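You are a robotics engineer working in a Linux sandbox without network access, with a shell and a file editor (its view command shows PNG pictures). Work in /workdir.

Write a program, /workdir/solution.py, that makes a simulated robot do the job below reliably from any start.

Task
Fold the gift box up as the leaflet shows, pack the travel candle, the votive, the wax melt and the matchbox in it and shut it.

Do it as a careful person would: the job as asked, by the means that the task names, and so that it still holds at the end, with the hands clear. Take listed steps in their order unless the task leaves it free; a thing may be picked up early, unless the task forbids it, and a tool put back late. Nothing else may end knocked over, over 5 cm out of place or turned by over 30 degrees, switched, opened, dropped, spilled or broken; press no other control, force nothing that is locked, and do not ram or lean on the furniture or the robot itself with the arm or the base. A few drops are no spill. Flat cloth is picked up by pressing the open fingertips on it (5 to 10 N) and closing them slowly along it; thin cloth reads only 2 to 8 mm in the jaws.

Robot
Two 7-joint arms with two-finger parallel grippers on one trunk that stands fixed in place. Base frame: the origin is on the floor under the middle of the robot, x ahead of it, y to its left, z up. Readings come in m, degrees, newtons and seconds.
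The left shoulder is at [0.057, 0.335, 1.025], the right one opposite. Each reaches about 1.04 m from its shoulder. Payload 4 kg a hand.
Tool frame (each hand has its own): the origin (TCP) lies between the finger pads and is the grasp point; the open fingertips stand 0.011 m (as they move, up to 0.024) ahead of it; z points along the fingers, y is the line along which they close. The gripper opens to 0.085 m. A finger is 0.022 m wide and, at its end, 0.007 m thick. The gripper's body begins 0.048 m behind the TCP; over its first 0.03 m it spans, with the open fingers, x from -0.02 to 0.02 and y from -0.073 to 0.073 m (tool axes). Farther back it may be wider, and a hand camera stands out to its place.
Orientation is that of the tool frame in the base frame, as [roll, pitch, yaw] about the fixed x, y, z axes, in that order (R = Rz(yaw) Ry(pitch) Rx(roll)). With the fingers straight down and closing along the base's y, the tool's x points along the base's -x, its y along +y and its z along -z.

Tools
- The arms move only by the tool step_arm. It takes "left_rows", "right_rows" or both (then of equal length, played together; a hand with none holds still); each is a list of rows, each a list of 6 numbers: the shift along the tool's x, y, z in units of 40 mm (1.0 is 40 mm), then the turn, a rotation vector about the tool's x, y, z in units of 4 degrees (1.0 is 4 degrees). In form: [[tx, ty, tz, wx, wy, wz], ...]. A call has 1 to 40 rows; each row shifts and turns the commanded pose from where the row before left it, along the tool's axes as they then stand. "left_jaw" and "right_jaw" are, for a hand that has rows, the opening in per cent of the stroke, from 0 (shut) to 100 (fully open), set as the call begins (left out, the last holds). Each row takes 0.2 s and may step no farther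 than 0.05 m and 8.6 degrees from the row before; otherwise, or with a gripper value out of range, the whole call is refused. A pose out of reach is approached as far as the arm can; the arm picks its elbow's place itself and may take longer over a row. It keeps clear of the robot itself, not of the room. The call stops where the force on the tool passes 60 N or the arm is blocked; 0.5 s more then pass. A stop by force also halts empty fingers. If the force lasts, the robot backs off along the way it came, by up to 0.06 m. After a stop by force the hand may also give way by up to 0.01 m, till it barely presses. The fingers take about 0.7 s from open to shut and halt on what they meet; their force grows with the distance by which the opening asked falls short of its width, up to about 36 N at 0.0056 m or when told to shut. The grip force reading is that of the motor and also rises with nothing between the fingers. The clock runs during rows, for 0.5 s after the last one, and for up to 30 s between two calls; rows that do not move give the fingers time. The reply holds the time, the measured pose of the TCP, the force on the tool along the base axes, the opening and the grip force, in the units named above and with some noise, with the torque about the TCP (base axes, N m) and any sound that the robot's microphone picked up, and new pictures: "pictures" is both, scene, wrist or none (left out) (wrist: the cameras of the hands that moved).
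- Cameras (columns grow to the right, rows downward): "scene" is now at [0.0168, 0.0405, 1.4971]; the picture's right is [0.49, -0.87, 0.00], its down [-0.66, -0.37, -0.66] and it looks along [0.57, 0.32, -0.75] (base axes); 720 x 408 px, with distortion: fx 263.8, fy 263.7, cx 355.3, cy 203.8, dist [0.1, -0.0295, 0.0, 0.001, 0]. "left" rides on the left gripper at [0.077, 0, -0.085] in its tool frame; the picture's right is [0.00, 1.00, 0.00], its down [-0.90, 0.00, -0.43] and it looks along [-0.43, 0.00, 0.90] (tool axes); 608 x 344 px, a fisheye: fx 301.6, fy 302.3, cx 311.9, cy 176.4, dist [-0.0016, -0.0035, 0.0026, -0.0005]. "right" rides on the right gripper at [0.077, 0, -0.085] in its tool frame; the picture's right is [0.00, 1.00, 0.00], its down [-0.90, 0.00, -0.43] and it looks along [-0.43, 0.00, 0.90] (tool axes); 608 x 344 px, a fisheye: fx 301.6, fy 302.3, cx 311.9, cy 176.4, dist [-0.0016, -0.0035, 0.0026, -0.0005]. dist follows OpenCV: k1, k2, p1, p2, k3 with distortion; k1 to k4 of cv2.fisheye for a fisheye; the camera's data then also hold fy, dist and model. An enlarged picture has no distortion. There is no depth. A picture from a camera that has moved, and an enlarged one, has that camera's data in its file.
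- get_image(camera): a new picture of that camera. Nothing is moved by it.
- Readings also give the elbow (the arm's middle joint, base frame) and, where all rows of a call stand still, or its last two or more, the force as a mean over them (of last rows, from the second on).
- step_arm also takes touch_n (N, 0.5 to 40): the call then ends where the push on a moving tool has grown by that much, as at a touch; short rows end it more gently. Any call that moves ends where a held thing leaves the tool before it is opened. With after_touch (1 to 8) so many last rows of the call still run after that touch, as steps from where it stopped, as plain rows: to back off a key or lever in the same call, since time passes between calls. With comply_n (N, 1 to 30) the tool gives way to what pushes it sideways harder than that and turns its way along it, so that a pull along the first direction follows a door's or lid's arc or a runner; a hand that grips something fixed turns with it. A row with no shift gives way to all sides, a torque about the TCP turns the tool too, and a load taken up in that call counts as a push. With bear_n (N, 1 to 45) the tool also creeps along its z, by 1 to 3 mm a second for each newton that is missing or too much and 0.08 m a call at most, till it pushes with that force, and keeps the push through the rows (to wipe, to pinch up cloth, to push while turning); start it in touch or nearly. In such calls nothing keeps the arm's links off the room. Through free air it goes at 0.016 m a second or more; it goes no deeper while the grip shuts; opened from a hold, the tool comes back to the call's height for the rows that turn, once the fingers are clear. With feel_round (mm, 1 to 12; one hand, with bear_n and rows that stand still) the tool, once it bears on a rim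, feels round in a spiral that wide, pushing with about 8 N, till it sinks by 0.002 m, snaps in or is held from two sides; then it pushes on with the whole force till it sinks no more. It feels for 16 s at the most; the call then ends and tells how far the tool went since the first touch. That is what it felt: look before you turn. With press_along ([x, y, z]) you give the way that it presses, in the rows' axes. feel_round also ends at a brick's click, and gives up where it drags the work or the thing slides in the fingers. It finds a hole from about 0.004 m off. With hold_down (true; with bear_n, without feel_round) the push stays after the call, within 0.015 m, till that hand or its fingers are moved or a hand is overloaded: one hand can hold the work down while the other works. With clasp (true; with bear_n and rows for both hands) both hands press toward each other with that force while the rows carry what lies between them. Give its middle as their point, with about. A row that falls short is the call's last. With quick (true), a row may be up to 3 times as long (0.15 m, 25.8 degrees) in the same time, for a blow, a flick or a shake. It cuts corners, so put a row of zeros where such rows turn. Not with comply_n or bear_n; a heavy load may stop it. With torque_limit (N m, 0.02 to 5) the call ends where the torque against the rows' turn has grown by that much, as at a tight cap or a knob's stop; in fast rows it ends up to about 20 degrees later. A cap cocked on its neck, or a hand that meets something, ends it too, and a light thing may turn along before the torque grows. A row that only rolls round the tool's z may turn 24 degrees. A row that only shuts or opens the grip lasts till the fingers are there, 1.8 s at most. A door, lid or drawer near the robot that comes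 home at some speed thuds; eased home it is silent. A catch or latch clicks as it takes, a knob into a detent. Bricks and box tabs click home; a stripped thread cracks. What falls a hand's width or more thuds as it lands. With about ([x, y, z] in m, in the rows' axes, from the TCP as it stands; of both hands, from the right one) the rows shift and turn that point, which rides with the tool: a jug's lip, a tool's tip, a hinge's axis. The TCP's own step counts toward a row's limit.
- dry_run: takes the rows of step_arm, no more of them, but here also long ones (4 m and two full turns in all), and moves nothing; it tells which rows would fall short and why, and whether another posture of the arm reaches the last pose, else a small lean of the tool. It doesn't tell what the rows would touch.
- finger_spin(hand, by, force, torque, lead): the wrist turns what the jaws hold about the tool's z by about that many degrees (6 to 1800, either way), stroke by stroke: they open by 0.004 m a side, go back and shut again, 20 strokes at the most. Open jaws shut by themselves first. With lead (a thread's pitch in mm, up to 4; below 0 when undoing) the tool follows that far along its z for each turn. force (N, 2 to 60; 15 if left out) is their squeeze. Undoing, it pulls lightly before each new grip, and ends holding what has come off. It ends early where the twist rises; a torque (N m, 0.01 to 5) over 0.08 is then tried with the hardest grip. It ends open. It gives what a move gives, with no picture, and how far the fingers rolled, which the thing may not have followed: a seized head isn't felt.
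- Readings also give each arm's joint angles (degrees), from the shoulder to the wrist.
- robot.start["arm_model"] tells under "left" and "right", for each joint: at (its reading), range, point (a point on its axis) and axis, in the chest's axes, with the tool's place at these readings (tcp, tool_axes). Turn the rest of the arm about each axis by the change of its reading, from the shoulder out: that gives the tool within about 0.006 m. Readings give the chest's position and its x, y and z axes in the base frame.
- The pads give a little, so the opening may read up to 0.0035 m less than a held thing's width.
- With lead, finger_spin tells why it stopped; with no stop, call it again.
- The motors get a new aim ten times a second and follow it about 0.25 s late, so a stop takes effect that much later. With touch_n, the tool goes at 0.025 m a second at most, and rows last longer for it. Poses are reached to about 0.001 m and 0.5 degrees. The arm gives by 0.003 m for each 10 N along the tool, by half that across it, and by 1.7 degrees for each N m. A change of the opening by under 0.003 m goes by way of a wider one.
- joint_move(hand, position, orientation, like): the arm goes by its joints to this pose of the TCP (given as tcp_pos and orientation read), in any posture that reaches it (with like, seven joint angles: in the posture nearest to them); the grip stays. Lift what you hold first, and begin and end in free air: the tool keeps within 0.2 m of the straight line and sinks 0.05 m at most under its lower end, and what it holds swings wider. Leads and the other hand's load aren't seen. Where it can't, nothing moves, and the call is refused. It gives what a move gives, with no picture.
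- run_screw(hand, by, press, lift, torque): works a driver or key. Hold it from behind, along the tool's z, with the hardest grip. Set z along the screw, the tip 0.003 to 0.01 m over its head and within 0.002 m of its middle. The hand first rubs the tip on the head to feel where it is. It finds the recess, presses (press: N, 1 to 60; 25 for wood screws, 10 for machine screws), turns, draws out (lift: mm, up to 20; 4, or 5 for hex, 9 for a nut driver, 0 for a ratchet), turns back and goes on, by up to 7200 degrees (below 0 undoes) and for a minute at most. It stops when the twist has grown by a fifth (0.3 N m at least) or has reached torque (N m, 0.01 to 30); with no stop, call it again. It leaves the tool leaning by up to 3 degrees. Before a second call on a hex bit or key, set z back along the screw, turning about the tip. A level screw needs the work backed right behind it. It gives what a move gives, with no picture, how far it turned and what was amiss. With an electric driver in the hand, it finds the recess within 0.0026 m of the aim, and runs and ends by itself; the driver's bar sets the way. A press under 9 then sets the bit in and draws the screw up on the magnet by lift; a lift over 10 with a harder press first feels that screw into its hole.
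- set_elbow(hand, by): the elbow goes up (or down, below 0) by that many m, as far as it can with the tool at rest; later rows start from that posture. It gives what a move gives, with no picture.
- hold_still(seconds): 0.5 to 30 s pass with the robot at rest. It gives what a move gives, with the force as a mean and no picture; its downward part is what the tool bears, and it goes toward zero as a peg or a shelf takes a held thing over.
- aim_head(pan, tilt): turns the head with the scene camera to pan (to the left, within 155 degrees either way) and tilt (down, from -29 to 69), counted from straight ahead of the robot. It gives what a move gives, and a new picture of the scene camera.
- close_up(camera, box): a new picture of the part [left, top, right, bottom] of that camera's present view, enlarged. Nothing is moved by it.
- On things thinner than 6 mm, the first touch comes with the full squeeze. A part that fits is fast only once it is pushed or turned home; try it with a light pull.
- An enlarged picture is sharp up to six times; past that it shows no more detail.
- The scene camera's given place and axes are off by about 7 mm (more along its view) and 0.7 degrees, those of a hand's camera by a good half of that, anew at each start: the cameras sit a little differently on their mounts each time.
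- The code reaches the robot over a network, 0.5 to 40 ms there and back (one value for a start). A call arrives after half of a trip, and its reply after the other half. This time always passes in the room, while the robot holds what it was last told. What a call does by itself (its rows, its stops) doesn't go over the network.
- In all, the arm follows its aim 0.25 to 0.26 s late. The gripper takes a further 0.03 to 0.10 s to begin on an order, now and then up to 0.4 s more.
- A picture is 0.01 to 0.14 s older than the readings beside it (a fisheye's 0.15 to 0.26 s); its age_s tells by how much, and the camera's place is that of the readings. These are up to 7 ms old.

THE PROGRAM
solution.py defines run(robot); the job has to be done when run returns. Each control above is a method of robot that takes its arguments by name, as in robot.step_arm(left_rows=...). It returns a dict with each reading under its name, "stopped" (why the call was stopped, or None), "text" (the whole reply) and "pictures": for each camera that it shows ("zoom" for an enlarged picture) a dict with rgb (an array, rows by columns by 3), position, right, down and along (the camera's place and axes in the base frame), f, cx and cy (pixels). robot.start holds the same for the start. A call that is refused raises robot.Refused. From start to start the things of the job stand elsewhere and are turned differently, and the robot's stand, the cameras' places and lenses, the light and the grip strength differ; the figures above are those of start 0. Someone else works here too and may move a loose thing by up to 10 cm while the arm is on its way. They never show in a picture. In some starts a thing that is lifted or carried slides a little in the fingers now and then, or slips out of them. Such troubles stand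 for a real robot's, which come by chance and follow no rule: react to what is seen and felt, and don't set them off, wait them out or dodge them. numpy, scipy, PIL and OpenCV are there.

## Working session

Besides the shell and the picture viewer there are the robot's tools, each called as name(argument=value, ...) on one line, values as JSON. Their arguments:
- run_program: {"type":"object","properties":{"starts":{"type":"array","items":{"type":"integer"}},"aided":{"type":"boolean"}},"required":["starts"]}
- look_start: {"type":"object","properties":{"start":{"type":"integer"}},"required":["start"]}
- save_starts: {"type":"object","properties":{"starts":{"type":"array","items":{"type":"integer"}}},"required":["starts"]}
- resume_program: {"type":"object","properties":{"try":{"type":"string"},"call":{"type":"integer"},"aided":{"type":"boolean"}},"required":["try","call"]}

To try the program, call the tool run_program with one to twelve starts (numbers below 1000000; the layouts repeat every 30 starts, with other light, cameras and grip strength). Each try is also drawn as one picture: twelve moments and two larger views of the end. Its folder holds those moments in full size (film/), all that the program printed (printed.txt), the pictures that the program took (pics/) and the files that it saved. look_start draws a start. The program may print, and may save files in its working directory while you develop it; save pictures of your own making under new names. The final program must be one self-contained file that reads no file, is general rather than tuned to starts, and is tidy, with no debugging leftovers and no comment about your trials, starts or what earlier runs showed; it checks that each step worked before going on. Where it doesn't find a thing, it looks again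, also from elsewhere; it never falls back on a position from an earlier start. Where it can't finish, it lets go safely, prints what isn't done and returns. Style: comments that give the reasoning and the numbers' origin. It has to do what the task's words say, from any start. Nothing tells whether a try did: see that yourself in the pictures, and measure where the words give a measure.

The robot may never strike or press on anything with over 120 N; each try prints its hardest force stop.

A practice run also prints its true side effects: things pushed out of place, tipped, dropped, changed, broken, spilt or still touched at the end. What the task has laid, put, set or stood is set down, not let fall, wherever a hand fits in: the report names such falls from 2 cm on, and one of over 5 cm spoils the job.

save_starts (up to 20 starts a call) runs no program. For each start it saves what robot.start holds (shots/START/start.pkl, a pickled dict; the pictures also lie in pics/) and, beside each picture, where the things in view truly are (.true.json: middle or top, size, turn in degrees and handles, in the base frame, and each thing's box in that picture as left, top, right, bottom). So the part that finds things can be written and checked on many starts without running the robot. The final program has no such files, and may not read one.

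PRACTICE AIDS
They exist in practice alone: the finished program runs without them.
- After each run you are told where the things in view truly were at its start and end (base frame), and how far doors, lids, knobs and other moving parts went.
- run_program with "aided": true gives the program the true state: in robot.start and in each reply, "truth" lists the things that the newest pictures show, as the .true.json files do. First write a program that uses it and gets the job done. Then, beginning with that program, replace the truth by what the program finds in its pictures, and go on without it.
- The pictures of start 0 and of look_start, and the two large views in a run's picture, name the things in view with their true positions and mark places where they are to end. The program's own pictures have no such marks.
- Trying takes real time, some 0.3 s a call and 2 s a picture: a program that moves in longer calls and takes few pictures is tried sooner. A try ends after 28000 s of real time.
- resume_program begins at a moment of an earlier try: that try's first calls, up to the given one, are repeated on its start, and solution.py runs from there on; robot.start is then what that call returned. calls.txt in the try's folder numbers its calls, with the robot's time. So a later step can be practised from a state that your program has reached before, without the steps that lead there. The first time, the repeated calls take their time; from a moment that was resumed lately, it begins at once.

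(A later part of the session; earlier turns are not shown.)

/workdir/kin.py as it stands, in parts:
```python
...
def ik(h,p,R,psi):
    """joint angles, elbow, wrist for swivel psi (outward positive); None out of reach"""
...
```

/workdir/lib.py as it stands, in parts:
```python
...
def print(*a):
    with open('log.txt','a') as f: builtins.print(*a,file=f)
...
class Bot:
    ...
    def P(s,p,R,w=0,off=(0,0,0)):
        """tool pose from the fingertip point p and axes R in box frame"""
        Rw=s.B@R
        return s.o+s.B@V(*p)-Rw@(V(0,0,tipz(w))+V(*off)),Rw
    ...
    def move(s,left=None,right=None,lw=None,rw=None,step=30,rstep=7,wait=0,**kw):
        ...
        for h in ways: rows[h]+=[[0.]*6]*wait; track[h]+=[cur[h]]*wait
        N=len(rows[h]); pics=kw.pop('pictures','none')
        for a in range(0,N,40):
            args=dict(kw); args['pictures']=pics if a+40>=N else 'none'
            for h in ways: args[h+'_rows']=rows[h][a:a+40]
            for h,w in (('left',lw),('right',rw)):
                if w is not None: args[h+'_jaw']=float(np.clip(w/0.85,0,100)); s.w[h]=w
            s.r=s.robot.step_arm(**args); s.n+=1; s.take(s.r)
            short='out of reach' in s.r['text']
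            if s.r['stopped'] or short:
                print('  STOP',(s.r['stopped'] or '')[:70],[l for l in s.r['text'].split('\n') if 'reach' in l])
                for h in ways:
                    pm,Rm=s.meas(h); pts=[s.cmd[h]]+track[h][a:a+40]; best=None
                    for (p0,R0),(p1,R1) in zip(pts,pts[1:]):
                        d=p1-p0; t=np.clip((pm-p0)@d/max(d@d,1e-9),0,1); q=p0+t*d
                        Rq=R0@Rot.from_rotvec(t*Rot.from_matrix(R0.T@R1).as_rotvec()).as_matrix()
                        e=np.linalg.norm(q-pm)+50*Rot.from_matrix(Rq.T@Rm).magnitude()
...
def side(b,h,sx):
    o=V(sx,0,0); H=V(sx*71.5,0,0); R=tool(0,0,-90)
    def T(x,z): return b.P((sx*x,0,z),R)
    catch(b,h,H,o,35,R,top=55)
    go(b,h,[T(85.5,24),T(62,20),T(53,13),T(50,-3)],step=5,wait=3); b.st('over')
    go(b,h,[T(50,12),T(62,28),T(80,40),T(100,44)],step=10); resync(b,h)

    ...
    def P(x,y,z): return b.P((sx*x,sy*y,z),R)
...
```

View /workdir/pics/m.png

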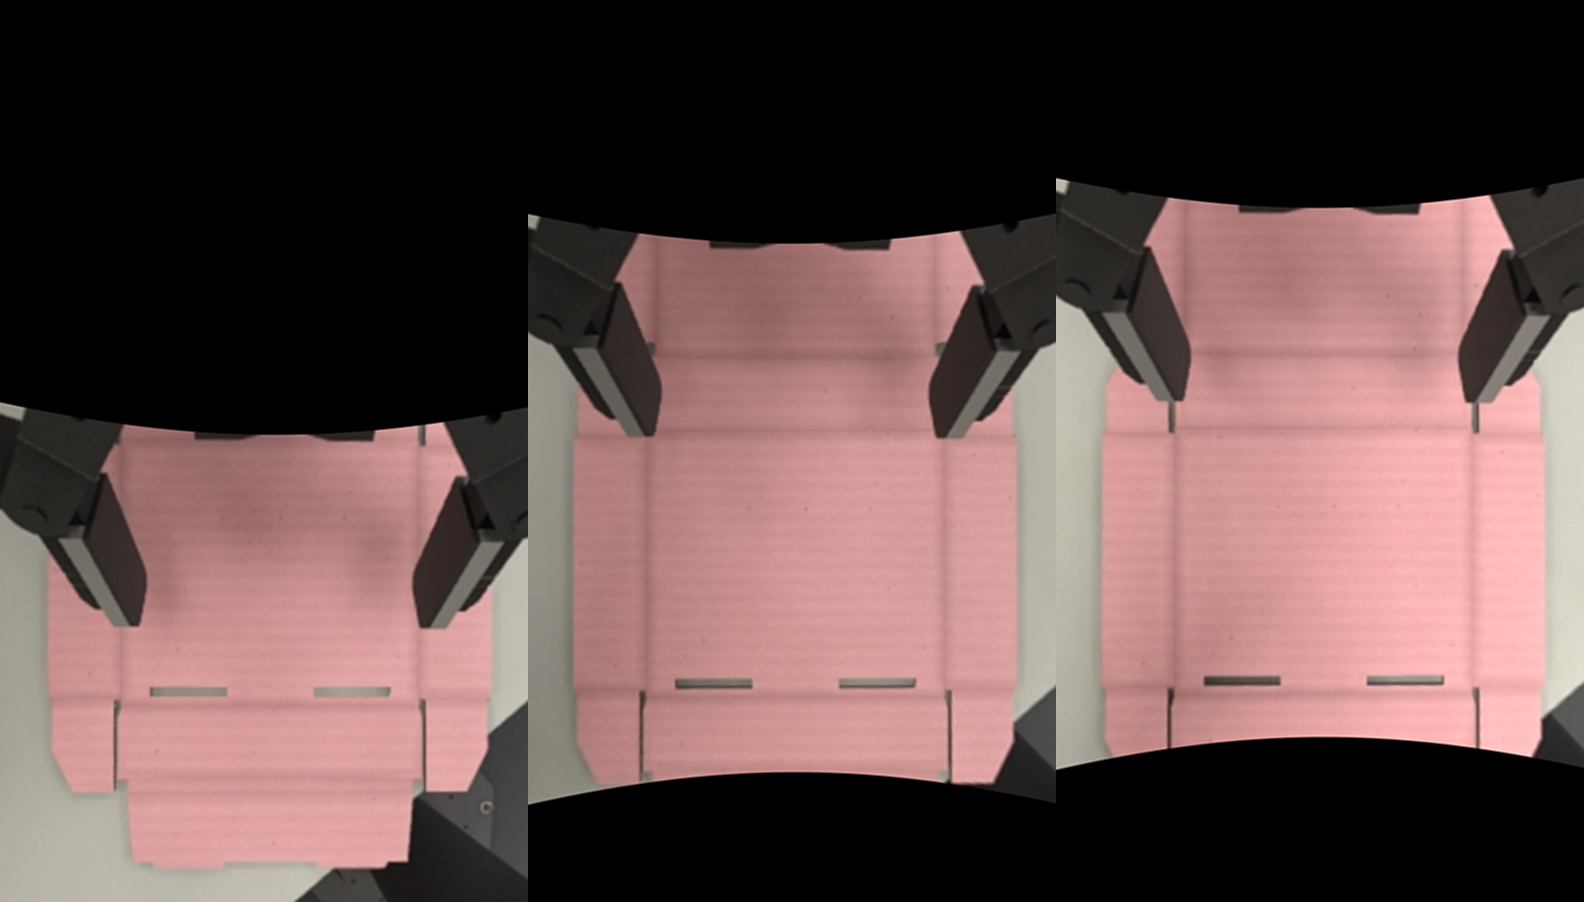

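```bash
cd /workdir; for n in 008 009 010; do cat runs/004_start3/pics/${n}_left.json; echo; done; python3 - <<'E'
import pickle,json,numpy as np
for i in range(0,30,3):
    s=pickle.load(open(f'shots/{i}/start.pkl','rb'))
    print(i,[(k,P['f'],P['cx'],P['cy'],np.array(P['rgb']).shape[:2]) for k,P in s['pictures'].items()])
for i in range(30):
    t=json.load(open(f'shots/{i}/pics/000_scene.true.json')); t=t.get('things',t) if isinstance(t,dict) else t
    d={a['name']:a for a in t}
    if 'gift box' not in d: print(i,'-'); continue
    c=np.array(d['gift box']['centre']); a=np.radians(d['gift box']['yaw']); R=np.array([[np.cos(a),np.sin(a)],[-np.sin(a),np.cos(a)]])
    print(i,d['gift box']['size'],[(n[9:],np.round(R@(np.array(v['pivot'])-c)[:2]*1000).tolist()) for n,v in d.items() if n[9:] in('left side','right side','front wall','lid flap','lid')])
E
```

```text
{"position": [0.3812, -0.0039, 0.9297], "right": [0.6552, 0.7555, 0.0019], "down": [0.7555, -0.6552, -0.0025], "along": [-0.0007, 0.003, -1.0], "f": 301.6, "cx": 311.9, "cy": 176.4, "fy": 302.3, "dist": [-0.0016, -0.0035, 0.0026, -0.0005], "model": "fisheye", "age_s": 0.202}
{"position": [0.4499, -0.056, 0.9306], "right": [0.6549, 0.7558, 0.0014], "down": [0.7558, -0.6549, -0.0013], "along": [0.0, 0.0019, -1.0], "f": 301.6, "cx": 311.9, "cy": 176.4, "fy": 302.3, "dist": [-0.0016, -0.0035, 0.0026, -0.0005], "model": "fisheye", "age_s": 0.21}
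{"position": [0.4616, -0.0669, 0.9308], "right": [0.6549, 0.7557, 0.0011], "down": [0.7557, -0.6549, -0.0008], "along": [0.0001, 0.0014, -1.0], "f": 301.6, "cx": 311.9, "cy": 176.4, "fy": 302.3, "dist": [-0.0016, -0.0035, 0.0026, -0.0005], "model": "fisheye", "age_s": 0.202}
0 [('scene', 263.8, 355.3, 203.8, (408, 720)), ('right', 301.6, 311.9, 176.4, (344, 608)), ('left', 301.6, 311.9, 176.4, (344, 608))]
3 [('scene', 284.9, 355.3, 203.8, (408, 720)), ('right', 301.6, 311.9, 176.4, (344, 608)), ('left', 301.6, 311.9, 176.4, (344, 608))]
6 [('scene', 301.9, 355.3, 203.8, (408, 720)), ('right', 301.6, 311.9, 176.4, (344, 608)), ('left', 301.6, 311.9, 176.4, (344, 608))]
9 [('scene', 261.4, 355.3, 203.8, (408, 720)), ('right', 301.6, 311.9, 176.4, (344, 608)), ('left', 301.6, 311.9, 176.4, (344, 608))]
12 [('scene', 259.1, 355.3, 203.8, (408, 720)), ('right', 301.6, 311.9, 176.4, (344, 608)), ('left', 301.6, 311.9, 176.4, (344, 608))]
15 [('scene', 284.1, 355.3, 203.8, (408, 720)), ('right', 301.6, 311.9, 176.4, (344, 608)), ('left', 301.6, 311.9, 176.4, (344, 608))]
18 [('scene', 292.8, 355.3, 203.8, (408, 720)), ('right', 301.6, 311.9, 176.4, (344, 608)), ('left', 301.6, 311.9, 176.4, (344, 608))]
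21 [('scene', 243.5, 355.3, 203.8, (408, 720)), ('right', 301.6, 311.9, 176.4, (344, 608)), ('left', 301.6, 311.9, 176.4, (344, 608))]
24 [('scene', 324.3, 355.3, 203.8, (408, 720)), ('right', 301.6, 311.9, 176.4, (344, 608)), ('left', 301.6, 311.9, 176.4, (344, 608))]
27 [('scene', 332.7, 355.3, 203.8, (408, 720)), ('right', 301.6, 311.9, 176.4, (344, 608)), ('left', 301.6, 311.9, 176.4, (344, 608))]
0 [0.143, 0.128, 0.003] [('left side', [-71.0, -0.0]), ('lid', [0.0, 99.0]), ('front wall', [0.0, -64.0])]
1 [0.143, 0.128, 0.003] [('left side', [-71.0, 1.0]), ('right side', [71.0, -1.0]), ('front wall', [-0.0, -64.0])]
2 [0.143, 0.128, 0.003] [('left side', [-71.0, 0.0]), ('front wall', [-0.0, -64.0]), ('lid', [1.0, 99.0])]
3 [0.143, 0.128, 0.003] [('right side', [72.0, 1.0]), ('lid', [-0.0, 99.0]), ('left side', [-71.0, -1.0])]
4 [0.143, 0.128, 0.003] [('front wall', [-0.0, -64.0]), ('left side', [-72.0, 1.0]), ('right side', [71.0, 0.0])]
5 [0.143, 0.128, 0.003] [('right side', [72.0, -0.0]), ('lid', [1.0, 99.0]), ('front wall', [0.0, -64.0]), ('left side', [-71.0, 1.0])]
6 [0.143, 0.128, 0.003] [('lid flap', [1.0, 217.0]), ('front wall', [-1.0, -64.0]), ('right side', [71.0, 0.0]), ('lid', [1.0, 99.0])]
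7 [0.143, 0.128, 0.003] [('right side', [72.0, -0.0]), ('front wall', [0.0, -64.0]), ('left side', [-71.0, 1.0])]
8 [0.143, 0.128, 0.003] [('front wall', [-0.0, -64.0]), ('right side', [71.0, -0.0]), ('left side', [-72.0, -0.0])]
9 [0.143, 0.128, 0.003] [('right side', [71.0, -0.0]), ('lid flap', [0.0, 217.0]), ('lid', [-0.0, 99.0]), ('front wall', [0.0, -64.0])]
10 [0.143, 0.128, 0.003] [('front wall', [-0.0, -65.0]), ('left side', [-72.0, -1.0]), ('lid flap', [-0.0, 217.0]), ('lid', [0.0, 99.0])]
11 [0.143, 0.128, 0.003] [('left side', [-71.0, 1.0]), ('lid', [1.0, 99.0]), ('lid flap', [1.0, 217.0]), ('right side', [72.0, -0.0])]
12 [0.143, 0.128, 0.003] [('left side', [-71.0, 0.0]), ('front wall', [-0.0, -64.0]), ('right side', [72.0, -0.0])]
13 [0.143, 0.128, 0.003] [('left side', [-72.0, 0.0]), ('front wall', [-0.0, -64.0]), ('lid', [1.0, 98.0])]
14 [0.143, 0.128, 0.003] [('front wall', [1.0, -63.0]), ('left side', [-72.0, 0.0]), ('lid', [-1.0, 99.0]), ('right side', [71.0, 1.0])]
15 [0.143, 0.128, 0.003] [('left side', [-72.0, 1.0]), ('right side', [71.0, -1.0]), ('front wall', [-1.0, -64.0])]
16 [0.143, 0.128, 0.003] [('lid', [-1.0, 100.0]), ('left side', [-72.0, -0.0]), ('lid flap', [-1.0, 217.0]), ('right side', [71.0, 1.0])]
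17 [0.143, 0.128, 0.003] [('lid', [-0.0, 100.0]), ('lid flap', [-0.0, 217.0]), ('left side', [-72.0, -0.0]), ('right side', [72.0, 0.0])]
18 [0.143, 0.128, 0.003] [('front wall', [0.0, -64.0]), ('right side', [72.0, -0.0]), ('left side', [-72.0, 0.0]), ('lid flap', [1.0, 217.0])]
19 [0.143, 0.128, 0.003] [('lid flap', [-0.0, 218.0]), ('lid', [0.0, 99.0]), ('right side', [72.0, -0.0]), ('left side', [-72.0, 0.0])]
20 [0.143, 0.128, 0.003] [('left side', [-71.0, -0.0]), ('right side', [72.0, 0.0]), ('lid', [0.0, 99.0]), ('lid flap', [-2.0, 217.0])]
21 [0.143, 0.128, 0.003] [('lid', [1.0, 99.0]), ('right side', [72.0, -0.0]), ('lid flap', [0.0, 217.0]), ('left side', [-72.0, 0.0])]
22 [0.143, 0.128, 0.003] [('lid flap', [-1.0, 218.0]), ('lid', [-0.0, 99.0]), ('front wall', [1.0, -64.0]), ('left side', [-72.0, -0.0])]
23 [0.143, 0.128, 0.003] [('front wall', [0.0, -64.0]), ('right side', [71.0, 0.0]), ('left side', [-72.0, 0.0])]
24 [0.143, 0.128, 0.003] [('left side', [-72.0, 1.0]), ('lid', [0.0, 99.0]), ('lid flap', [1.0, 216.0]), ('front wall', [-1.0, -64.0])]
25 [0.143, 0.128, 0.003] [('right side', [71.0, -0.0]), ('front wall', [-0.0, -64.0]), ('lid', [1.0, 99.0])]
26 [0.143, 0.128, 0.003] [('left side', [-72.0, -0.0]), ('lid', [-1.0, 99.0]), ('right side', [71.0, 1.0]), ('lid flap', [-1.0, 218.0])]
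27 [0.143, 0.128, 0.003] [('left side', [-71.0, 1.0]), ('front wall', [-0.0, -64.0]), ('right side', [72.0, -0.0])]
28 [0.143, 0.128, 0.003] [('right side', [72.0, 1.0]), ('front wall', [0.0, -64.0]), ('left side', [-72.0, -0.0])]
29 [0.143, 0.128, 0.003] [('right side', [72.0, 0.0]), ('lid', [-1.0, 99.0]), ('front wall', [-1.0, -64.0])]
```

```bash
mkdir -p /workdir/src && cd /workdir/src && cat > 10_geometry.py <<'E'
"""Fold the gift box as its leaflet shows, pack the four things in it and shut it.

Lengths are in mm, angles in degrees and forces in N; the robot's metres are converted where they
come in. One hand holds the card down while the other, with shut fingers, folds it. A model of the
card is fitted to the pictures before and after every fold, and a model of the arms picks the hand
and the postures that reach the work without touching anything else.
"""
import itertools

import cv2
import numpy as np
from scipy import ndimage
from scipy.optimize import least_squares
from scipy.spatial import cKDTree
from scipy.spatial.distance import cdist
from scipy.spatial.transform import Rotation

HANDS = ("left", "right")
EX, EY, UP = np.eye(3)


class Failed(Exception):
    """A step that could not be done."""


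# ---------------------------------------------------------------------------------------------
# Geometry
# ---------------------------------------------------------------------------------------------

def vec(*values):
    return np.array(values, float)


def wrap(angle):
    return (angle + 180) % 360 - 180


def other(hand):
    return HANDS[hand == "left"]


def azimuth(v):
    return np.degrees(np.arctan2(v[..., 1], v[..., 0]))


def toward(angle):
    """The level unit vector with this azimuth."""
    a = np.radians(angle)
    return np.stack([np.cos(a), np.sin(a), 0 * a], -1)


def turn(rotation_vector):
    return Rotation.from_rotvec(np.radians(rotation_vector)).as_matrix()


def turn_about(axis, angle):
    return turn(np.multiply.outer(angle, axis))


def placed(frame, points):
    """Points given in a level frame (x, y, z, yaw), in the base frame."""
    return np.asarray(points, float) @ turn_about(UP, frame[3]).T + frame[:3]


def local(frame, points):
    return (np.asarray(points, float) - frame[:3]) @ turn_about(UP, frame[3])


def along_outline(corners, spacing):
    """Points evenly spread along a closed polygon."""
    points = []
    for a, b in zip(corners, np.roll(corners, -1, 0)):
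        n = max(1, round(np.linalg.norm(b - a) / spacing))
        points.append(a + np.outer((np.arange(n) + 0.5) / n, b - a))
    return np.vstack(points)


# A stance is a hand's pose as six numbers: the fingertips' place; the lean of the hand from the
# upright, as a level vector in degrees; and the azimuth of its camera side. A straight line
# between two stances never takes the wrist the long way round.

def stance(tip, camera, tilt=0.0, lean=0.0):
    return np.r_[tip, tilt * toward(lean)[:2], camera].astype(float)


def stances(tips, camera, tilt=0.0, lean=0.0):
    return np.array([stance(tip, camera, tilt, lean) for tip in tips])


def moved(pose, shift):
    return pose + np.r_[shift, 0, 0, 0]


def stances_placed(frame, poses):
    out = np.array(poses, float)
    out[..., :3] = placed(frame, out[..., :3])
    out[..., 3:5] = out[..., 3:5] @ turn_about(UP, frame[3])[:2, :2].T
    out[..., 5] += frame[3]
    return out


def leaning(lean):
    return turn(np.stack([-lean[..., 1], lean[..., 0], 0 * lean[..., 0]], -1))


def tip_length(opening):
    """From the TCP to the fingertips: 11 mm when open, 24 when shut, on a 57.5 mm link's arc."""
    return np.sqrt(57.5 ** 2 - (opening / 2 - 5.7) ** 2) - 33


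def tool_pose(pose, opening):
    """The TCP and the tool's axes of stances."""
    axes = leaning(pose[..., 3:5]) @ turn_about(UP, pose[..., 5]) * [1, -1, -1]
    return pose[..., :3] - axes[..., 2] * tip_length(opening), axes


def stance_of(tcp, axes, opening):
    z = axes[:, 2]
    lean = np.degrees(np.arccos(np.clip(-z[2], -1, 1))) * toward(azimuth(-z))[:2]
    return np.r_[tcp + z * tip_length(opening), lean, azimuth(leaning(lean).T @ axes[:, 0])]


def step_counts(way, step, turn_step):
    """How many steps of at most this size each leg of a way takes."""
    legs = np.diff(way, axis=0)
    steps = np.maximum(np.linalg.norm(legs[:, :3], axis=1) / step,
                       np.linalg.norm(legs[:, 3:], axis=1) / turn_step)
    return np.maximum(1, np.ceil(steps - 1e-6)).astype(int)


def subdivided(way, counts):
    """The stances after each step, without the first."""
    return np.vstack([np.linspace(a, b, n + 1)[1:] for a, b, n in zip(way, way[1:], counts)])


def sampled(way, step=25, turn_step=10):
    way = np.array(way, float)
    if len(way) == 1:
        return way
    return np.vstack([way[:1], subdivided(way, step_counts(way, step, turn_step))])


E
cat > 20_arms.py <<'E'
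# ---------------------------------------------------------------------------------------------
# The arms: reach and bulk
# ---------------------------------------------------------------------------------------------

# Link lengths from robot.start["arm_model"]. The right arm is the left one's mirror image.
SHOULDER = vec(60, 335, 1025)
UPPER_ARM, FOREARM, WRIST_TO_TCP = 421.0, 314.5, 309.5
MIRROR = {"left": vec(1, 1, 1), "right": vec(1, -1, 1)}
# The joints' ranges, less 10 to 20 degrees at the stops, at the straight elbow and at the
# straight wrist: near those the controller swings the elbow out.
JOINT_LOW = vec(-150, -1000, -165, 20, -165, 18, -163)
JOINT_HIGH = vec(150, 115, 165, 138, 165, 112, 163)

# The hand as spheres (x, y, z, radius) in the tool frame, measured in the scene camera's close-ups.
HAND_BODY = np.array([
    (0, 0, -75, 37), (0, 0, -110, 42), (0, 0, -150, 48), (0, 0, -195, 48), (0, 0, -240, 50),
    (-30, 0, -100, 28), (79, 0, -94, 26), (50, 0, -105, 24), (48, 25, -150, 34),
    (48, -25, -150, 34)], float)
FINGER_SPHERES = 4  # the first spheres of an arm, which are meant to touch the work


def hand_spheres(opening):
    half, tip = opening / 2, tip_length(opening)
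    links = [(half + 3, tip - 12, 11), (half + 3, tip - 30, 13), (0.6 * half + 18, -34, 18),
             (0.3 * half + 39, -58, 22), (40, -80, 22)]
    fingers = [(0, side * y, z, radius) for y, z, radius in links for side in (1, -1)]
    return np.vstack([fingers, HAND_BODY])


def joint_angles(hand, tcp, axes):
    """The joints and the elbow's place for tool poses, with the elbow up as the controller has it."""
    mirror = MIRROR[hand]
    axes = axes * np.outer(mirror, mirror)
    wrist = tcp * mirror - axes[:, :, 2] * WRIST_TO_TCP
    span = np.linalg.norm(wrist - SHOULDER, axis=1, keepdims=True)
    out = (wrist - SHOULDER) / span
    up = UP - out * out[:, 2:]
    foot = np.minimum((UPPER_ARM ** 2 - FOREARM ** 2 + span ** 2) / (2 * span), UPPER_ARM)
    rise = np.sqrt(np.maximum(UPPER_ARM ** 2 - foot ** 2, 0))
    elbow = SHOULDER + out * foot + up / np.linalg.norm(up, axis=1, keepdims=True) * rise
    angles, link_axes = [], np.eye(3)[None]
    for link in (elbow - SHOULDER, wrist - elbow, axes[:, :, 2]):
        d = (link[:, None] @ link_axes)[:, 0]
        roll = azimuth(d)
        bend = np.degrees(np.arctan2(np.hypot(d[:, 0], d[:, 1]), d[:, 2]))
        link_axes = link_axes @ turn_about(UP, roll) @ turn_about(EY, bend)
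        angles += [roll, bend]
    angles.append(wrap(azimuth((axes[:, None, :, 0] @ link_axes)[:, 0]) - 180))
    return np.stack(angles, 1), elbow * mirror


def arm_spheres(hand, tcp, axes, opening, elbow):
    """Spheres round the hand, forearm and upper arm, for each of the tool poses."""
    hand_model = hand_spheres(opening)
    wrist = tcp - axes[:, :, 2] * WRIST_TO_TCP
    shoulder = SHOULDER * MIRROR[hand]
    links = [wrist + t * (elbow - wrist) for t in np.linspace(0, 1, 6)]
    links += [elbow + t * (shoulder - elbow) for t in (0.2, 0.4, 0.6)]
    centres = np.concatenate([tcp[:, None] + hand_model[:, :3] @ axes.transpose(0, 2, 1),
                              np.stack(links, 1)], 1)
    # The links are 92 mm thick; the rest allows for the elbow's own choice of place.
    radii = np.r_[hand_model[:, 3], 58, 58, 60, 63, 66, 70, 64, 58, 56]
    return np.concatenate([centres, np.broadcast_to(radii[:, None], (len(tcp), len(radii), 1))], 2)


def postures(hand, poses, opening=0.0):
    """For stances: the degrees to spare in the tightest joint, the spheres and the joints."""
    tcp, axes = tool_pose(np.atleast_2d(poses), opening)
    joints, elbow = joint_angles(hand, tcp, axes)
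    spare = np.minimum(joints - JOINT_LOW, JOINT_HIGH - joints).min(1)
    return spare, arm_spheres(hand, tcp, axes, opening, elbow), joints


def unwound(hand, pose, last_joint=None):
    """The same stance, with the camera's azimuth counted as the wrist's last joint turns."""
    tcp, axes = tool_pose(pose[None], 0)
    if last_joint is None:
        last_joint = joint_angles(hand, tcp, axes)[0][0, 6]
    wrist = tcp[0] - axes[0, :, 2] * WRIST_TO_TCP
    near = azimuth(wrist - SHOULDER * MIRROR[hand]) - last_joint * MIRROR[hand][1]
    return np.r_[pose[:5], near + wrap(pose[5] - near)]


def sphere_gap(spheres, others):
    """For each set of spheres, the least gap to the other spheres."""
    others = others.reshape(-1, 4)
    gaps = (cdist(spheres[..., :3].reshape(-1, 3), others[:, :3]) - others[:, 3]).min(1)
    return (gaps.reshape(spheres.shape[:-1]) - spheres[..., 3]).min(-1)


def point_gap(spheres, tree):
    """For each set of spheres, the least gap to a cloud of points; wide gaps count as 60 mm."""
    distance = tree.query(spheres[..., :3], distance_upper_bound=130)[0]
    return np.minimum(distance - spheres[..., 3], 60).min(-1)


E
cat > 30_card.py <<'E'
# ---------------------------------------------------------------------------------------------
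# The card
# ---------------------------------------------------------------------------------------------

# The flat blank in its own frame: the origin under the middle of the base, y toward the lid,
# z up. Measured in hand-camera pictures laid flat onto the table's plane.
THICK = 3.0
SIDE_HINGE, SIDE_EDGE, EAR_HINGE = 71.5, 106.5, 60.7
FRONT_HINGE, TOP_HINGE, INNER_HINGE, INNER_EDGE = -64.0, -99.2, -105.9, -139.0
BACK_HINGE, LID_HINGE, FLAP_HINGE, FLAP_EDGE = 64.2, 99.1, 217.3, 243.5
WING_HINGE, WING_EDGE = 67.0, 92.4
WALL_HEIGHT = 38.0
SIDE_NAME = {-1: "left", 1: "right"}


def symmetric(*right_half):
    return list(right_half) + [(-x, y) for x, y in right_half[::-1]]


def card_panels():
    """Each panel's parent, a point on its hinge, the way it extends from there, and its outline."""
    panels = {
        "base": (None, (0, 0), (0, 1), symmetric((SIDE_HINGE, FRONT_HINGE), (SIDE_HINGE, BACK_HINGE))),
        "front": ("base", (0, FRONT_HINGE), (0, -1), symmetric((72.5, FRONT_HINGE), (72.5, TOP_HINGE))),
        "top": ("front", (0, TOP_HINGE), (0, -1), symmetric((68, TOP_HINGE), (68, INNER_HINGE))),
        "inner": ("top", (0, INNER_HINGE), (0, -1),
                  symmetric((68, INNER_HINGE), (66, INNER_EDGE), (56, INNER_EDGE), (54, -141.5),
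                            (23, -141.5), (21, INNER_EDGE))),
        "back": ("base", (0, BACK_HINGE), (0, 1), symmetric((72.5, BACK_HINGE), (72.5, LID_HINGE))),
        "lid": ("back", (0, LID_HINGE), (0, 1), symmetric((WING_HINGE, LID_HINGE), (WING_HINGE, FLAP_HINGE))),
        "flap": ("lid", (0, FLAP_HINGE), (0, 1), symmetric((64, FLAP_HINGE), (55, FLAP_EDGE))),
    }
    wall = [(SIDE_HINGE, -EAR_HINGE), (SIDE_EDGE, -EAR_HINGE), (SIDE_EDGE, EAR_HINGE), (SIDE_HINGE, EAR_HINGE)]
    ear = [(74.5, EAR_HINGE), (105, EAR_HINGE), (105, 84), (95, 104), (74.5, 104)]
    wing = [(WING_HINGE, 102), (78, 107), (87, 119), (WING_EDGE, 135), (WING_EDGE, 203), (WING_HINGE, 215)]
    for sx, name in SIDE_NAME.items():
        panels[f"{name} side"] = ("base", (sx * SIDE_HINGE, 0), (sx, 0), np.multiply(wall, (sx, 1)))
        panels[f"{name} wing"] = ("lid", (sx * WING_HINGE, 0), (sx, 0), np.multiply(wing, (sx, 1)))
        for sy, end in ((-1, "front"), (1, "back")):
            panels[f"{name} {end} ear"] = (f"{name} side", (0, sy * EAR_HINGE), (0, sy), np.multiply(ear, (sx, sy)))
    return {name: (parent, vec(*hinge, THICK / 2), np.cross(vec(*out, 0), UP),
                   np.c_[outline, np.zeros(len(outline))])
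            for name, (parent, hinge, out, outline) in panels.items()}


PANELS = card_panels()


def panel_cover(outline, spacing=9):
    """Points that cover a panel, for clearances."""
    low, high = outline.min(0), outline.max(0)
    contour = outline[:, :2].astype(np.float32)
    grid = [(x, y, 0) for x in np.arange(low[0], high[0], spacing) for y in np.arange(low[1], high[1], spacing)
            if cv2.pointPolygonTest(contour, (x, y), False) > 0]
    return np.vstack([along_outline(outline, spacing), outline] + grid) + UP * THICK / 2


PANEL_COVER = {name: panel_cover(panel[3]) for name, panel in PANELS.items()}


class Card:
    """The box as it lies: x, y, the table's height z, yaw, and each hinge's angle by its panel's name.

    The angle of "base" is the body's tilt, which is below 0 when its front is off the table.
    """

    def __init__(self, values):
        self.values = {**dict.fromkeys(PANELS, 0.0), **values}

    def __getitem__(self, name):
        return self.values[name]

    def changed(self, values):
        return Card({**self.values, **values})

    def frame(self):
        return vec(self["x"], self["y"], self["z"], self["yaw"])

    def maps(self):
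        """For each panel, the rotation and shift that take its flat points to the base frame."""
        turns = turn(np.array([panel[2] * self[name] for name, panel in PANELS.items()]))
        maps = {None: (turn_about(UP, self["yaw"]), self.frame()[:3])}
        for (name, (parent, hinge, _, _)), fold in zip(PANELS.items(), turns):
            axes, shift = maps[parent]
            maps[name] = (axes @ fold, shift + axes @ (hinge - fold @ hinge))
        del maps[None]
        lowest = min((PANELS[name][3] @ maps[name][0][2] + maps[name][1][2]).min() for name in ("base", "lid"))
        return {name: (axes, shift + UP * (self["z"] - lowest)) for name, (axes, shift) in maps.items()}

    def lid_frame(self):
        """The level frame in which the lid has its flat coordinates, were it pressed to the table."""
        axes, shift = self.maps()["lid"]
        hinge = axes @ (EY * LID_HINGE) + shift - toward(self["yaw"] + 90) * LID_HINGE
        return vec(hinge[0], hinge[1], self["z"], self["yaw"])

    def points(self, names=PANELS):
        maps = self.maps()
        return np.vstack([PANEL_COVER[name] @ maps[name][0].T + maps[name][1] for name in names])


def lid_point(back, lid, distance):
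    """(y, z) in the box's frame of a point in the lid's plane, that far from the lid's hinge."""
    wall = (LID_HINGE - BACK_HINGE) * toward(back) + distance * toward(back + lid)
    return vec(BACK_HINGE + wall[0], THICK / 2 + wall[1])


E
cd /workdir; python3 - <<'E'
import pickle,numpy as np
exec(open('src/10_geometry.py').read()+open('src/20_arms.py').read()+open('src/30_card.py').read())
import kin
rng=np.random.default_rng(0)
for h in HANDS:
  for i in range(3):
    s=stance([450,rng.uniform(-200,200),800],rng.uniform(-180,180),25,rng.uniform(0,360))
    p,R=tool_pose(s,0); print(np.round(kin.ik(h,p,R,0)[0]),np.round(postures(h,s)[2][0]),np.round(stance_of(p,R,0)-s,3),round(unwound(h,s)[5]))
print(tip_length(0),tip_length(85.4))
for i in range(0,30,4):
    s=pickle.load(open(f'shots/{i}/start.pkl','rb')); print(i,s['left_tcp_pos'],s['right_tcp_pos'],s['left_orientation'],s['right_orientation'],s['left_joint angles'][6],s['right_joint angles'][6],s['head pan, tilt'],s['chest position'])
print(s.keys())
E
```

```text
[ 25.  51.   0.  75. -16.  74.  65.] [-25.  51.   0.  75. -16.  74.  65.] [ 0.  0.  0. -0. -0.  0.] -83Traceback (most recent call last):
  File "<stdin>", line 8, in <module>
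TypeError: 'NoneType' object is not subscriptable
```

```bash
cd /workdir; ls src; python3 - <<'E'
import pickle,numpy as np
exec(open('src/10_geometry.py').read()+open('src/20_arms.py').read()+open('src/30_card.py').read())
import kin
rng=np.random.default_rng(0)
for h in HANDS:
  for i in range(3):
    s=stance([350,rng.uniform(-100,100),800],rng.uniform(-180,180),15,rng.uniform(0,360))
    p,R=tool_pose(s,0); k=kin.ik(h,p,R,0); print(k and np.round(k[0]),np.round(postures(h,s)[2][0]),np.round(stance_of(p,R,0)-s,3),round(unwound(h,s)[5]))
print(tip_length(0),tip_length(85.4))
for i in range(0,30,4):
    s=pickle.load(open(f'shots/{i}/start.pkl','rb')); print(i,s['left_tcp_pos'],s['right_tcp_pos'],s['left_orientation'],s['right_orientation'],s['left_joint angles'][6],s['right_joint angles'][6],s['head pan, tilt'],s['chest position'])
print(s.keys())
E
```

```text
10_geometry.py
20_arms.py
30_card.py
[ 37.  38.   0. 100. -15.  52.  56.] [-37.  38.  -0. 100. -15.  52.  56.] [0. 0. 0. 0. 0. 0.] -83
[  53.   52.    0.   69.   -6.   73. -163.] [ -53.   52.    0.   69.   -6.   73. -163.] [ 0.  0.  0.  0. -0. -0.] 113
[  58.   32.    0.  115.   27.   33. -164.] [ -58.   32.   -0.  115.   27.   33. -164.] [ 0.  0.  0. -0. -0.  0.] 83
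[ 48.  48.   0.  78. -12.  65.  72.] [-48.  48.   0.  78. -12.  65.  72.] [0. 0. 0. 0. 0. 0.] 114
[ 49.  34.   0. 109. -19.  26. 160.] [-49.  34.  -0. 109. -19.  26. 160.] [ 0.  0.  0. -0. -0.  0.] 192
[ 50.  26.   0. 128.  32.  16.  51.] [-50.  26.  -0. 128.  32.  16.  51.] [ 0.  0.  0. -0. -0.  0.] 131
24.216780755299403 11.014202253363628
0 [0.5265, 0.2716, 0.9815] [0.4489, -0.0997, 1.051] [-180.0, 0.0, 180.0] [-180.0, 0.0, 180.0] 140.6 138.4 [29.1, 49.0] [0.0002, 0.0, 1.0248]
4 [0.4864, 0.2427, 0.9937] [0.4922, -0.2309, 1.0093] [180.0, 0.1, -180.0] [180.0, 0.1, -180.0] 148.3 137.2 [7.1, 52.6] [-0.0001, 0.0002, 1.0249]
8 [0.5161, 0.3561, 1.0212] [0.5256, -0.1373, 1.0269] [180.0, 0.0, -180.0] [-180.0, 0.0, 180.0] -164.0 142.3 [12.5, 52.3] [-0.0, 0.0, 1.0248]
12 [0.3731, -0.0477, 1.0009] [0.508, -0.555, 1.0049] [180.0, 0.0, -180.0] [-180.0, 0.0, -180.0] 131.2 -137.0 [-23.3, 42.8] [-0.0001, 0.0001, 1.0248]
16 [0.4551, -0.0662, 1.0681] [0.3552, -0.509, 1.0107] [180.0, 0.0, -180.0] [-180.0, 0.0, -180.0] 138.2 -143.4 [-37.5, 58.1] [0.0, -0.0001, 1.0248]
20 [0.4938, 0.2276, 1.0081] [0.5081, -0.1926, 1.0401] [180.0, 0.0, -180.0] [-180.0, 0.0, 180.0] 133.5 143.6 [17.4, 67.6] [0.0, 0.0003, 1.0248]
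24 [0.3731, -0.0495, 1.0264] [0.3429, -0.5099, 1.0063] [-179.9, 0.0, -180.0] [180.0, 0.0, 180.0] 131.4 -142.8 [-33.4, 52.7] [-0.0, 0.0, 1.0249]
28 [0.4944, 0.2258, 1.0341] [0.4269, -0.1714, 1.059] [180.0, 0.0, -180.0] [180.0, 0.0, -180.0] 156.9 144.1 [-5.6, 57.9] [0.0001, 0.0001, 1.0249]
dict_keys(['stopped', 'text', 'time', 'left_tcp_pos', 'left_orientation', 'left_wrist_force', 'left_moment', 'left_gripper_width', 'left_gripper_force', 'left_joint angles', 'left_elbow', 'right_tcp_pos', 'right_orientation', 'right_wrist_force', 'right_moment', 'right_gripper_width', 'right_gripper_force', 'right_joint angles', 'right_elbow', 'chest position', 'chest axes', 'head pan, tilt', 'pictures', 'arm_model'])
```

```bash
cd /workdir/src && cat > 50_motion.py <<'E'
# ---------------------------------------------------------------------------------------------
# Moving the arms
# ---------------------------------------------------------------------------------------------

STROKE = 85.0
ROW_SHIFT, ROW_TURN, ROWS_PER_CALL = 40.0, 4.0, 40  # step_arm's units and its longest call
# A row may go 50 mm and 8.6 degrees; a leaning hand's rows come out up to a sixth over their stances'.
FAST_STEP, FAST_TURN = 42.0, 7.2


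class Arms:
    """Sends ways of stances to the robot and keeps track of the poses that it aims at."""

    def __init__(self, robot):
        self.robot = robot
        self.reading = robot.start
        self.opening = {hand: min(self.width(hand), STROKE) for hand in HANDS}
        self.aim = {hand: self.measured(hand) for hand in HANDS}

    def measured(self, hand):
        axes = Rotation.from_euler("xyz", self.reading[f"{hand}_orientation"], degrees=True).as_matrix()
        return vec(*self.reading[f"{hand}_tcp_pos"]) * 1000, axes

    def width(self, hand):
        return self.reading[f"{hand}_gripper_width"] * 1000

    def force(self, hand):
        return vec(*self.reading.get(f"{hand}_mean force", self.reading[f"{hand}_wrist_force"]))

    def elbow(self, hand):
        return vec(*self.reading[f"{hand}_elbow"]) * 1000

    def tip(self, hand):
        tcp, axes = self.measured(hand)
        return tcp + axes[:, 2] * tip_length(self.width(hand))

    def spheres(self, hand):
        tcp, axes = self.measured(hand)
        return arm_spheres(hand, tcp[None], axes[None], self.width(hand), self.elbow(hand)[None])[0]

    def stance(self, hand, opening=None):
        pose = stance_of(*self.aim[hand], self.opening[hand] if opening is None else opening)
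        return unwound(hand, pose, self.reading[f"{hand}_joint angles"][6])

    def resync(self, *hands):
        """Aim where the hands are. In free air this drops the offset that a push has left behind."""
        for hand in hands:
            self.aim[hand] = self.measured(hand)

    def move(self, ways, openings=None, step=30.0, wait=0, **options):
        """Play a list of stances for each hand given; True if a touch ended it early."""
        self.opening.update(openings or {})
        tracks = {}
        for hand, way in ways.items():
            way = np.vstack([self.stance(hand), way])
            way[1:, 5] += wrap(way[1, 5] - way[0, 5]) - (way[1, 5] - way[0, 5])
            tracks[hand] = np.vstack([way[:1], subdivided(way, step_counts(way, step, FAST_TURN))])
        count = max(map(len, tracks.values())) + wait
        poses = {hand: tool_pose(track[np.minimum(np.arange(count), len(track) - 1)], self.opening[hand])
                 for hand, track in tracks.items()}
        for first in range(0, count - 1, ROWS_PER_CALL):
            part = slice(first, first + ROWS_PER_CALL + 1)
            arguments = {f"{hand}_jaw": 100 * width / STROKE for hand, width in (openings or {}).items()}
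            for hand, (tcp, axes) in poses.items():
                back = axes[part][:-1].transpose(0, 2, 1)
                shifts = (back @ np.diff(tcp[part], axis=0)[:, :, None])[:, :, 0]
                turns = Rotation.from_matrix(back @ axes[part][1:]).as_rotvec(degrees=True)
                arguments[f"{hand}_rows"] = np.hstack([shifts / ROW_SHIFT, turns / ROW_TURN]).round(6).tolist()
            self.reading = self.robot.step_arm(**arguments, **options)
            stopped = self.reading["stopped"]
            if stopped or "out of reach" in self.reading["text"]:
                self.resync(*ways)
                if stopped and "touch_n" in options and "changed" in stopped:
                    return True
                raise Failed(stopped or "a pose was out of reach")
            for hand, (tcp, axes) in poses.items():
                # A bearing tool creeps by itself, so only its reading tells where it is.
                place = self.measured(hand)[0] if "bear_n" in options else tcp[part][-1]
                self.aim[hand] = (place, axes[part][-1])
        return False

    def go(self, hand, way, opening=None, **options):
        return self.move({hand: way}, None if opening is None else {hand: opening}, **options)

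    def shift(self, hand, by, opening=None, **options):
        return self.go(hand, moved(self.stance(hand, opening), by), opening, **options)

    def grip(self, hand, opening, wait=3):
        self.shift(hand, 0 * UP, opening, wait=wait)

    def touch(self, hand, by, force=3):
        """Go slowly until something is felt; False if nothing was."""
        return self.shift(hand, by, step=2, touch_n=force)

    def bear(self, hand, direction, force, by=0 * UP, **options):
        """Push that hard in a direction of the base frame."""
        along = (direction @ self.aim[hand][1]).tolist()
        self.shift(hand, by, bear_n=force, press_along=along, **options)

    def lift(self, hand, by=55):
        self.shift(hand, UP * by, step=20)
        self.resync(hand)

    def level_elbow(self, hand):
        """Bring the elbow back up if it has swung away from where the plans expect it."""
        tcp, axes = self.measured(hand)
        expected = joint_angles(hand, tcp[None], axes[None])[1][0]
        if np.linalg.norm(expected - self.elbow(hand)) > 90:
            self.reading = self.robot.set_elbow(hand=hand, by=0.3)
            self.resync(hand)


class Planner:
    """Finds postures and ways that keep the arms off each other and off what is on the table."""

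    def __init__(self, arms, table, points):
        self.arms, self.table = arms, table
        self.points = points
        self.tree = cKDTree(points)

    def including(self, *points):
        return Planner(self.arms, self.table, np.vstack([self.points, *points]))

    def room_gap(self, spheres):
        bulk = spheres[..., FINGER_SPHERES:, :]
        return np.minimum(point_gap(spheres, self.tree), (bulk[..., 2] - bulk[..., 3]).min(-1) - self.table)

    def is_clear(self, hand, way, opening, others, load=None):
        """Whether a way is in reach and keeps 12 mm from everything, or as much as its ends do."""
        poses = sampled(way)
        spare, spheres, _ = postures(hand, poses, opening)
        if spare.min() < min(-5, spare[0] - 3, spare[-1] - 3):
            return False
        gaps = [self.room_gap(spheres), sphere_gap(spheres, others) - 8]
        if load is not None:
            carried = poses[:, None, :3] + load
            gaps.append(self.tree.query(carried, distance_upper_bound=60)[0].min(1) + 6)
        from_ends = np.linalg.norm(poses[:, None, :3] - poses[[0, -1], :3], axis=2)
        for gap in gaps:
            gap = np.minimum(gap, 12)
            if (gap < np.minimum((gap[[0, -1]] + 0.15 * from_ends).min(1), 12) - 2).any():
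                return False
        return True

    def route(self, hand, start, goal, opening, others, load=None):
        """The shortest clear way of a few: straight, over a height, or round by seeded detours."""
        def at_height(pose, height):
            return np.r_[pose[:2], max(pose[2], self.table + height), pose[3:]]

        ways = [[start, goal]]
        heights = (100, 170, 250) if load is None else (0, 100, 170)
        random = np.random.default_rng(0)
        for height in heights:
            a, b = at_height(start, height), at_height(goal, height)
            ways.append([start, a, b, goal])
            for _ in range(25):
                aside = np.r_[random.normal(0, 90, 2), 0]
                shares = np.sort(random.uniform(-0.3, 1.3, 2)).clip(0, 1)
                ways.append([start, a] + [moved(a + t * (b - a), aside) for t in shares] + [b, goal])
        climb = 1 if load is None else 10  # a load stays low, so that it can't fall far
        ways.sort(key=lambda way: len(sampled(way)) + climb * max(pose[2] for pose in way) / 100)
        for way in ways:
            if self.is_clear(hand, way, opening, others, load):
                return np.array(way)
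        return None

    def parking_stance(self, hand):
        """An upright stance on the arm's own side, well above the work."""
        side = MIRROR[hand][1]
        poses = np.array([stance((x, y * side, self.table + z), 0)
                          for z in (220, 320) for x, y in ((330, 440), (250, 560), (120, 620))])
        return poses[np.argmax(self.room_gap(postures(hand, poses)[1]) > 40)]

    def legs(self, order, openings, load):
        """The ways for moves made one after the other, or None if one of them isn't clear."""
        here = {hand: self.arms.stance(hand, openings[hand]) for hand in HANDS}
        bulk = {hand: self.arms.spheres(hand) for hand in HANDS}
        legs = []
        for hand, goal in order:
            goal = unwound(hand, goal)
            there = postures(hand, goal, openings[hand])[1][0]
            if sphere_gap(there, bulk[other(hand)]) < -5:
                return None
            way = self.route(hand, here[hand], goal, openings[hand], bulk[other(hand)], load.get(hand))
            if way is None:
                return None
            legs.append((hand, way))
            here[hand], bulk[hand] = goal, there
        return legs

    def can_overlap(self, legs, openings):
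        """Whether two arms' ways stay apart when they are played together, row for row."""
        tracks = [sampled(way, FAST_STEP, FAST_TURN) for _, way in legs]
        rows = np.arange(max(map(len, tracks)))
        a, b = (postures(hand, track[np.minimum(rows, len(track) - 1)], openings[hand])[1]
                for (hand, _), track in zip(legs, tracks))
        gaps = np.array([sphere_gap(one, two) for one, two in zip(a, b)])
        return gaps.min() >= min(25, gaps[0] - 1, gaps[-1] - 1)

    def travel(self, goals, openings=None, load=None, stay=()):
        """Take hands through free air to stances. An arm that is in the way steps aside first."""
        self.arms.resync(*goals)
        widths = {**self.arms.opening, **(openings or {})}
        orders = [list(order) for order in itertools.permutations(goals.items())]
        parks = [(hand, self.parking_stance(hand)) for hand in HANDS if hand not in stay]
        orders += [list(first) + order for count in (1, 2) for first in itertools.permutations(parks, count)
                   for order in orders if first[-1][0] != order[0][0]]
        legs = next(filter(None, (self.legs(order, widths, load or {}) for order in orders)), None)
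        if legs is None:
            raise Failed("found no free way for the arms")
        together = len(legs) == 2 and self.can_overlap(legs, widths)
        for group in [legs] if together else [[leg] for leg in legs]:
            ways = {hand: sampled(way, FAST_STEP, FAST_TURN)[1:] for hand, way in group}
            jaws = {hand: width for hand, width in (openings or {}).items() if hand in ways}
            self.arms.move(ways, jaws, step=FAST_STEP + 3, wait=1)
            self.arms.resync(*ways)
            for hand in ways:
                self.arms.level_elbow(hand)

    def hold_choices(self, hand, spots, tilts):
        """Leaning stances for a finger that presses on one of the spots, with their own margins."""
        poses = np.array([(*spot, *(tilt * toward(lean)[:2]), camera) for spot in spots for tilt in tilts
                          for lean in range(0, 360, 20) for camera in range(0, 360, 30)])
        spare, spheres, _ = postures(hand, poses)
        keep = spare > 0
        margins = np.minimum(2 * spare[keep], self.room_gap(spheres[keep]))
        return poses[keep][margins > 0], spheres[keep][margins > 0], margins[margins > 0]

    def best_hold(self, hand, choices, busy):
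        """The margin and stance of the best hold beside the other arm's sweep."""
        poses, spheres, margins = choices
        if not len(poses):
            return -100.0, None
        margins = np.minimum(np.minimum(margins, sphere_gap(spheres, busy) - 5), 18)
        # Of equally free stances: the most upright, which slips least, and the nearest.
        change = poses[:, 3:] - self.arms.stance(hand)[3:]
        effort = 0.08 * np.linalg.norm(poses[:, 3:5], axis=1) + 0.01 * np.linalg.norm(wrap(change), axis=1)
        best = np.argmax(margins - effort)
        return margins[best], poses[best]

    def sweep(self, hand, way, opening=0.0):
        """The margin of a worker's way, and the spheres that it sweeps."""
        spare, spheres, joints = postures(hand, sampled(way, 30, 20), opening)
        if np.abs(np.diff(joints[:, 6])).max(initial=0) > 180:
            return -100.0, spheres
        return min(2 * spare.min(), self.room_gap(spheres).min(), 18), spheres


E
cd /workdir; grep -h -o 'stopped in row.*' runs/03*/log.txt | sort | uniq -c | sort -rn | head -5; python3 - <<'E'
import cv2,numpy as np
ims=[cv2.imread(f'shots/{i}/pics/000_scene.png') for i in (0,4,7,9,12,16,20,24)]
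cv2.imwrite('pics/m.png',np.vstack([np.hstack(ims[i:i+2]) for i in range(0,8,2)]))
E
```

```text
      6 stopped in row 5 (right hand): the force on the tool changed by as muc []
      4 stopped in row 6 (left hand): the force on the tool changed by as much []
      3 stopped in row 7 (left hand): the force on the tool changed by as much []
      3 stopped in row 5 (left hand): the force on the tool changed by as much []
      1 stopped in row 9 (right hand): the arm was blocked; the commanded pose []
```

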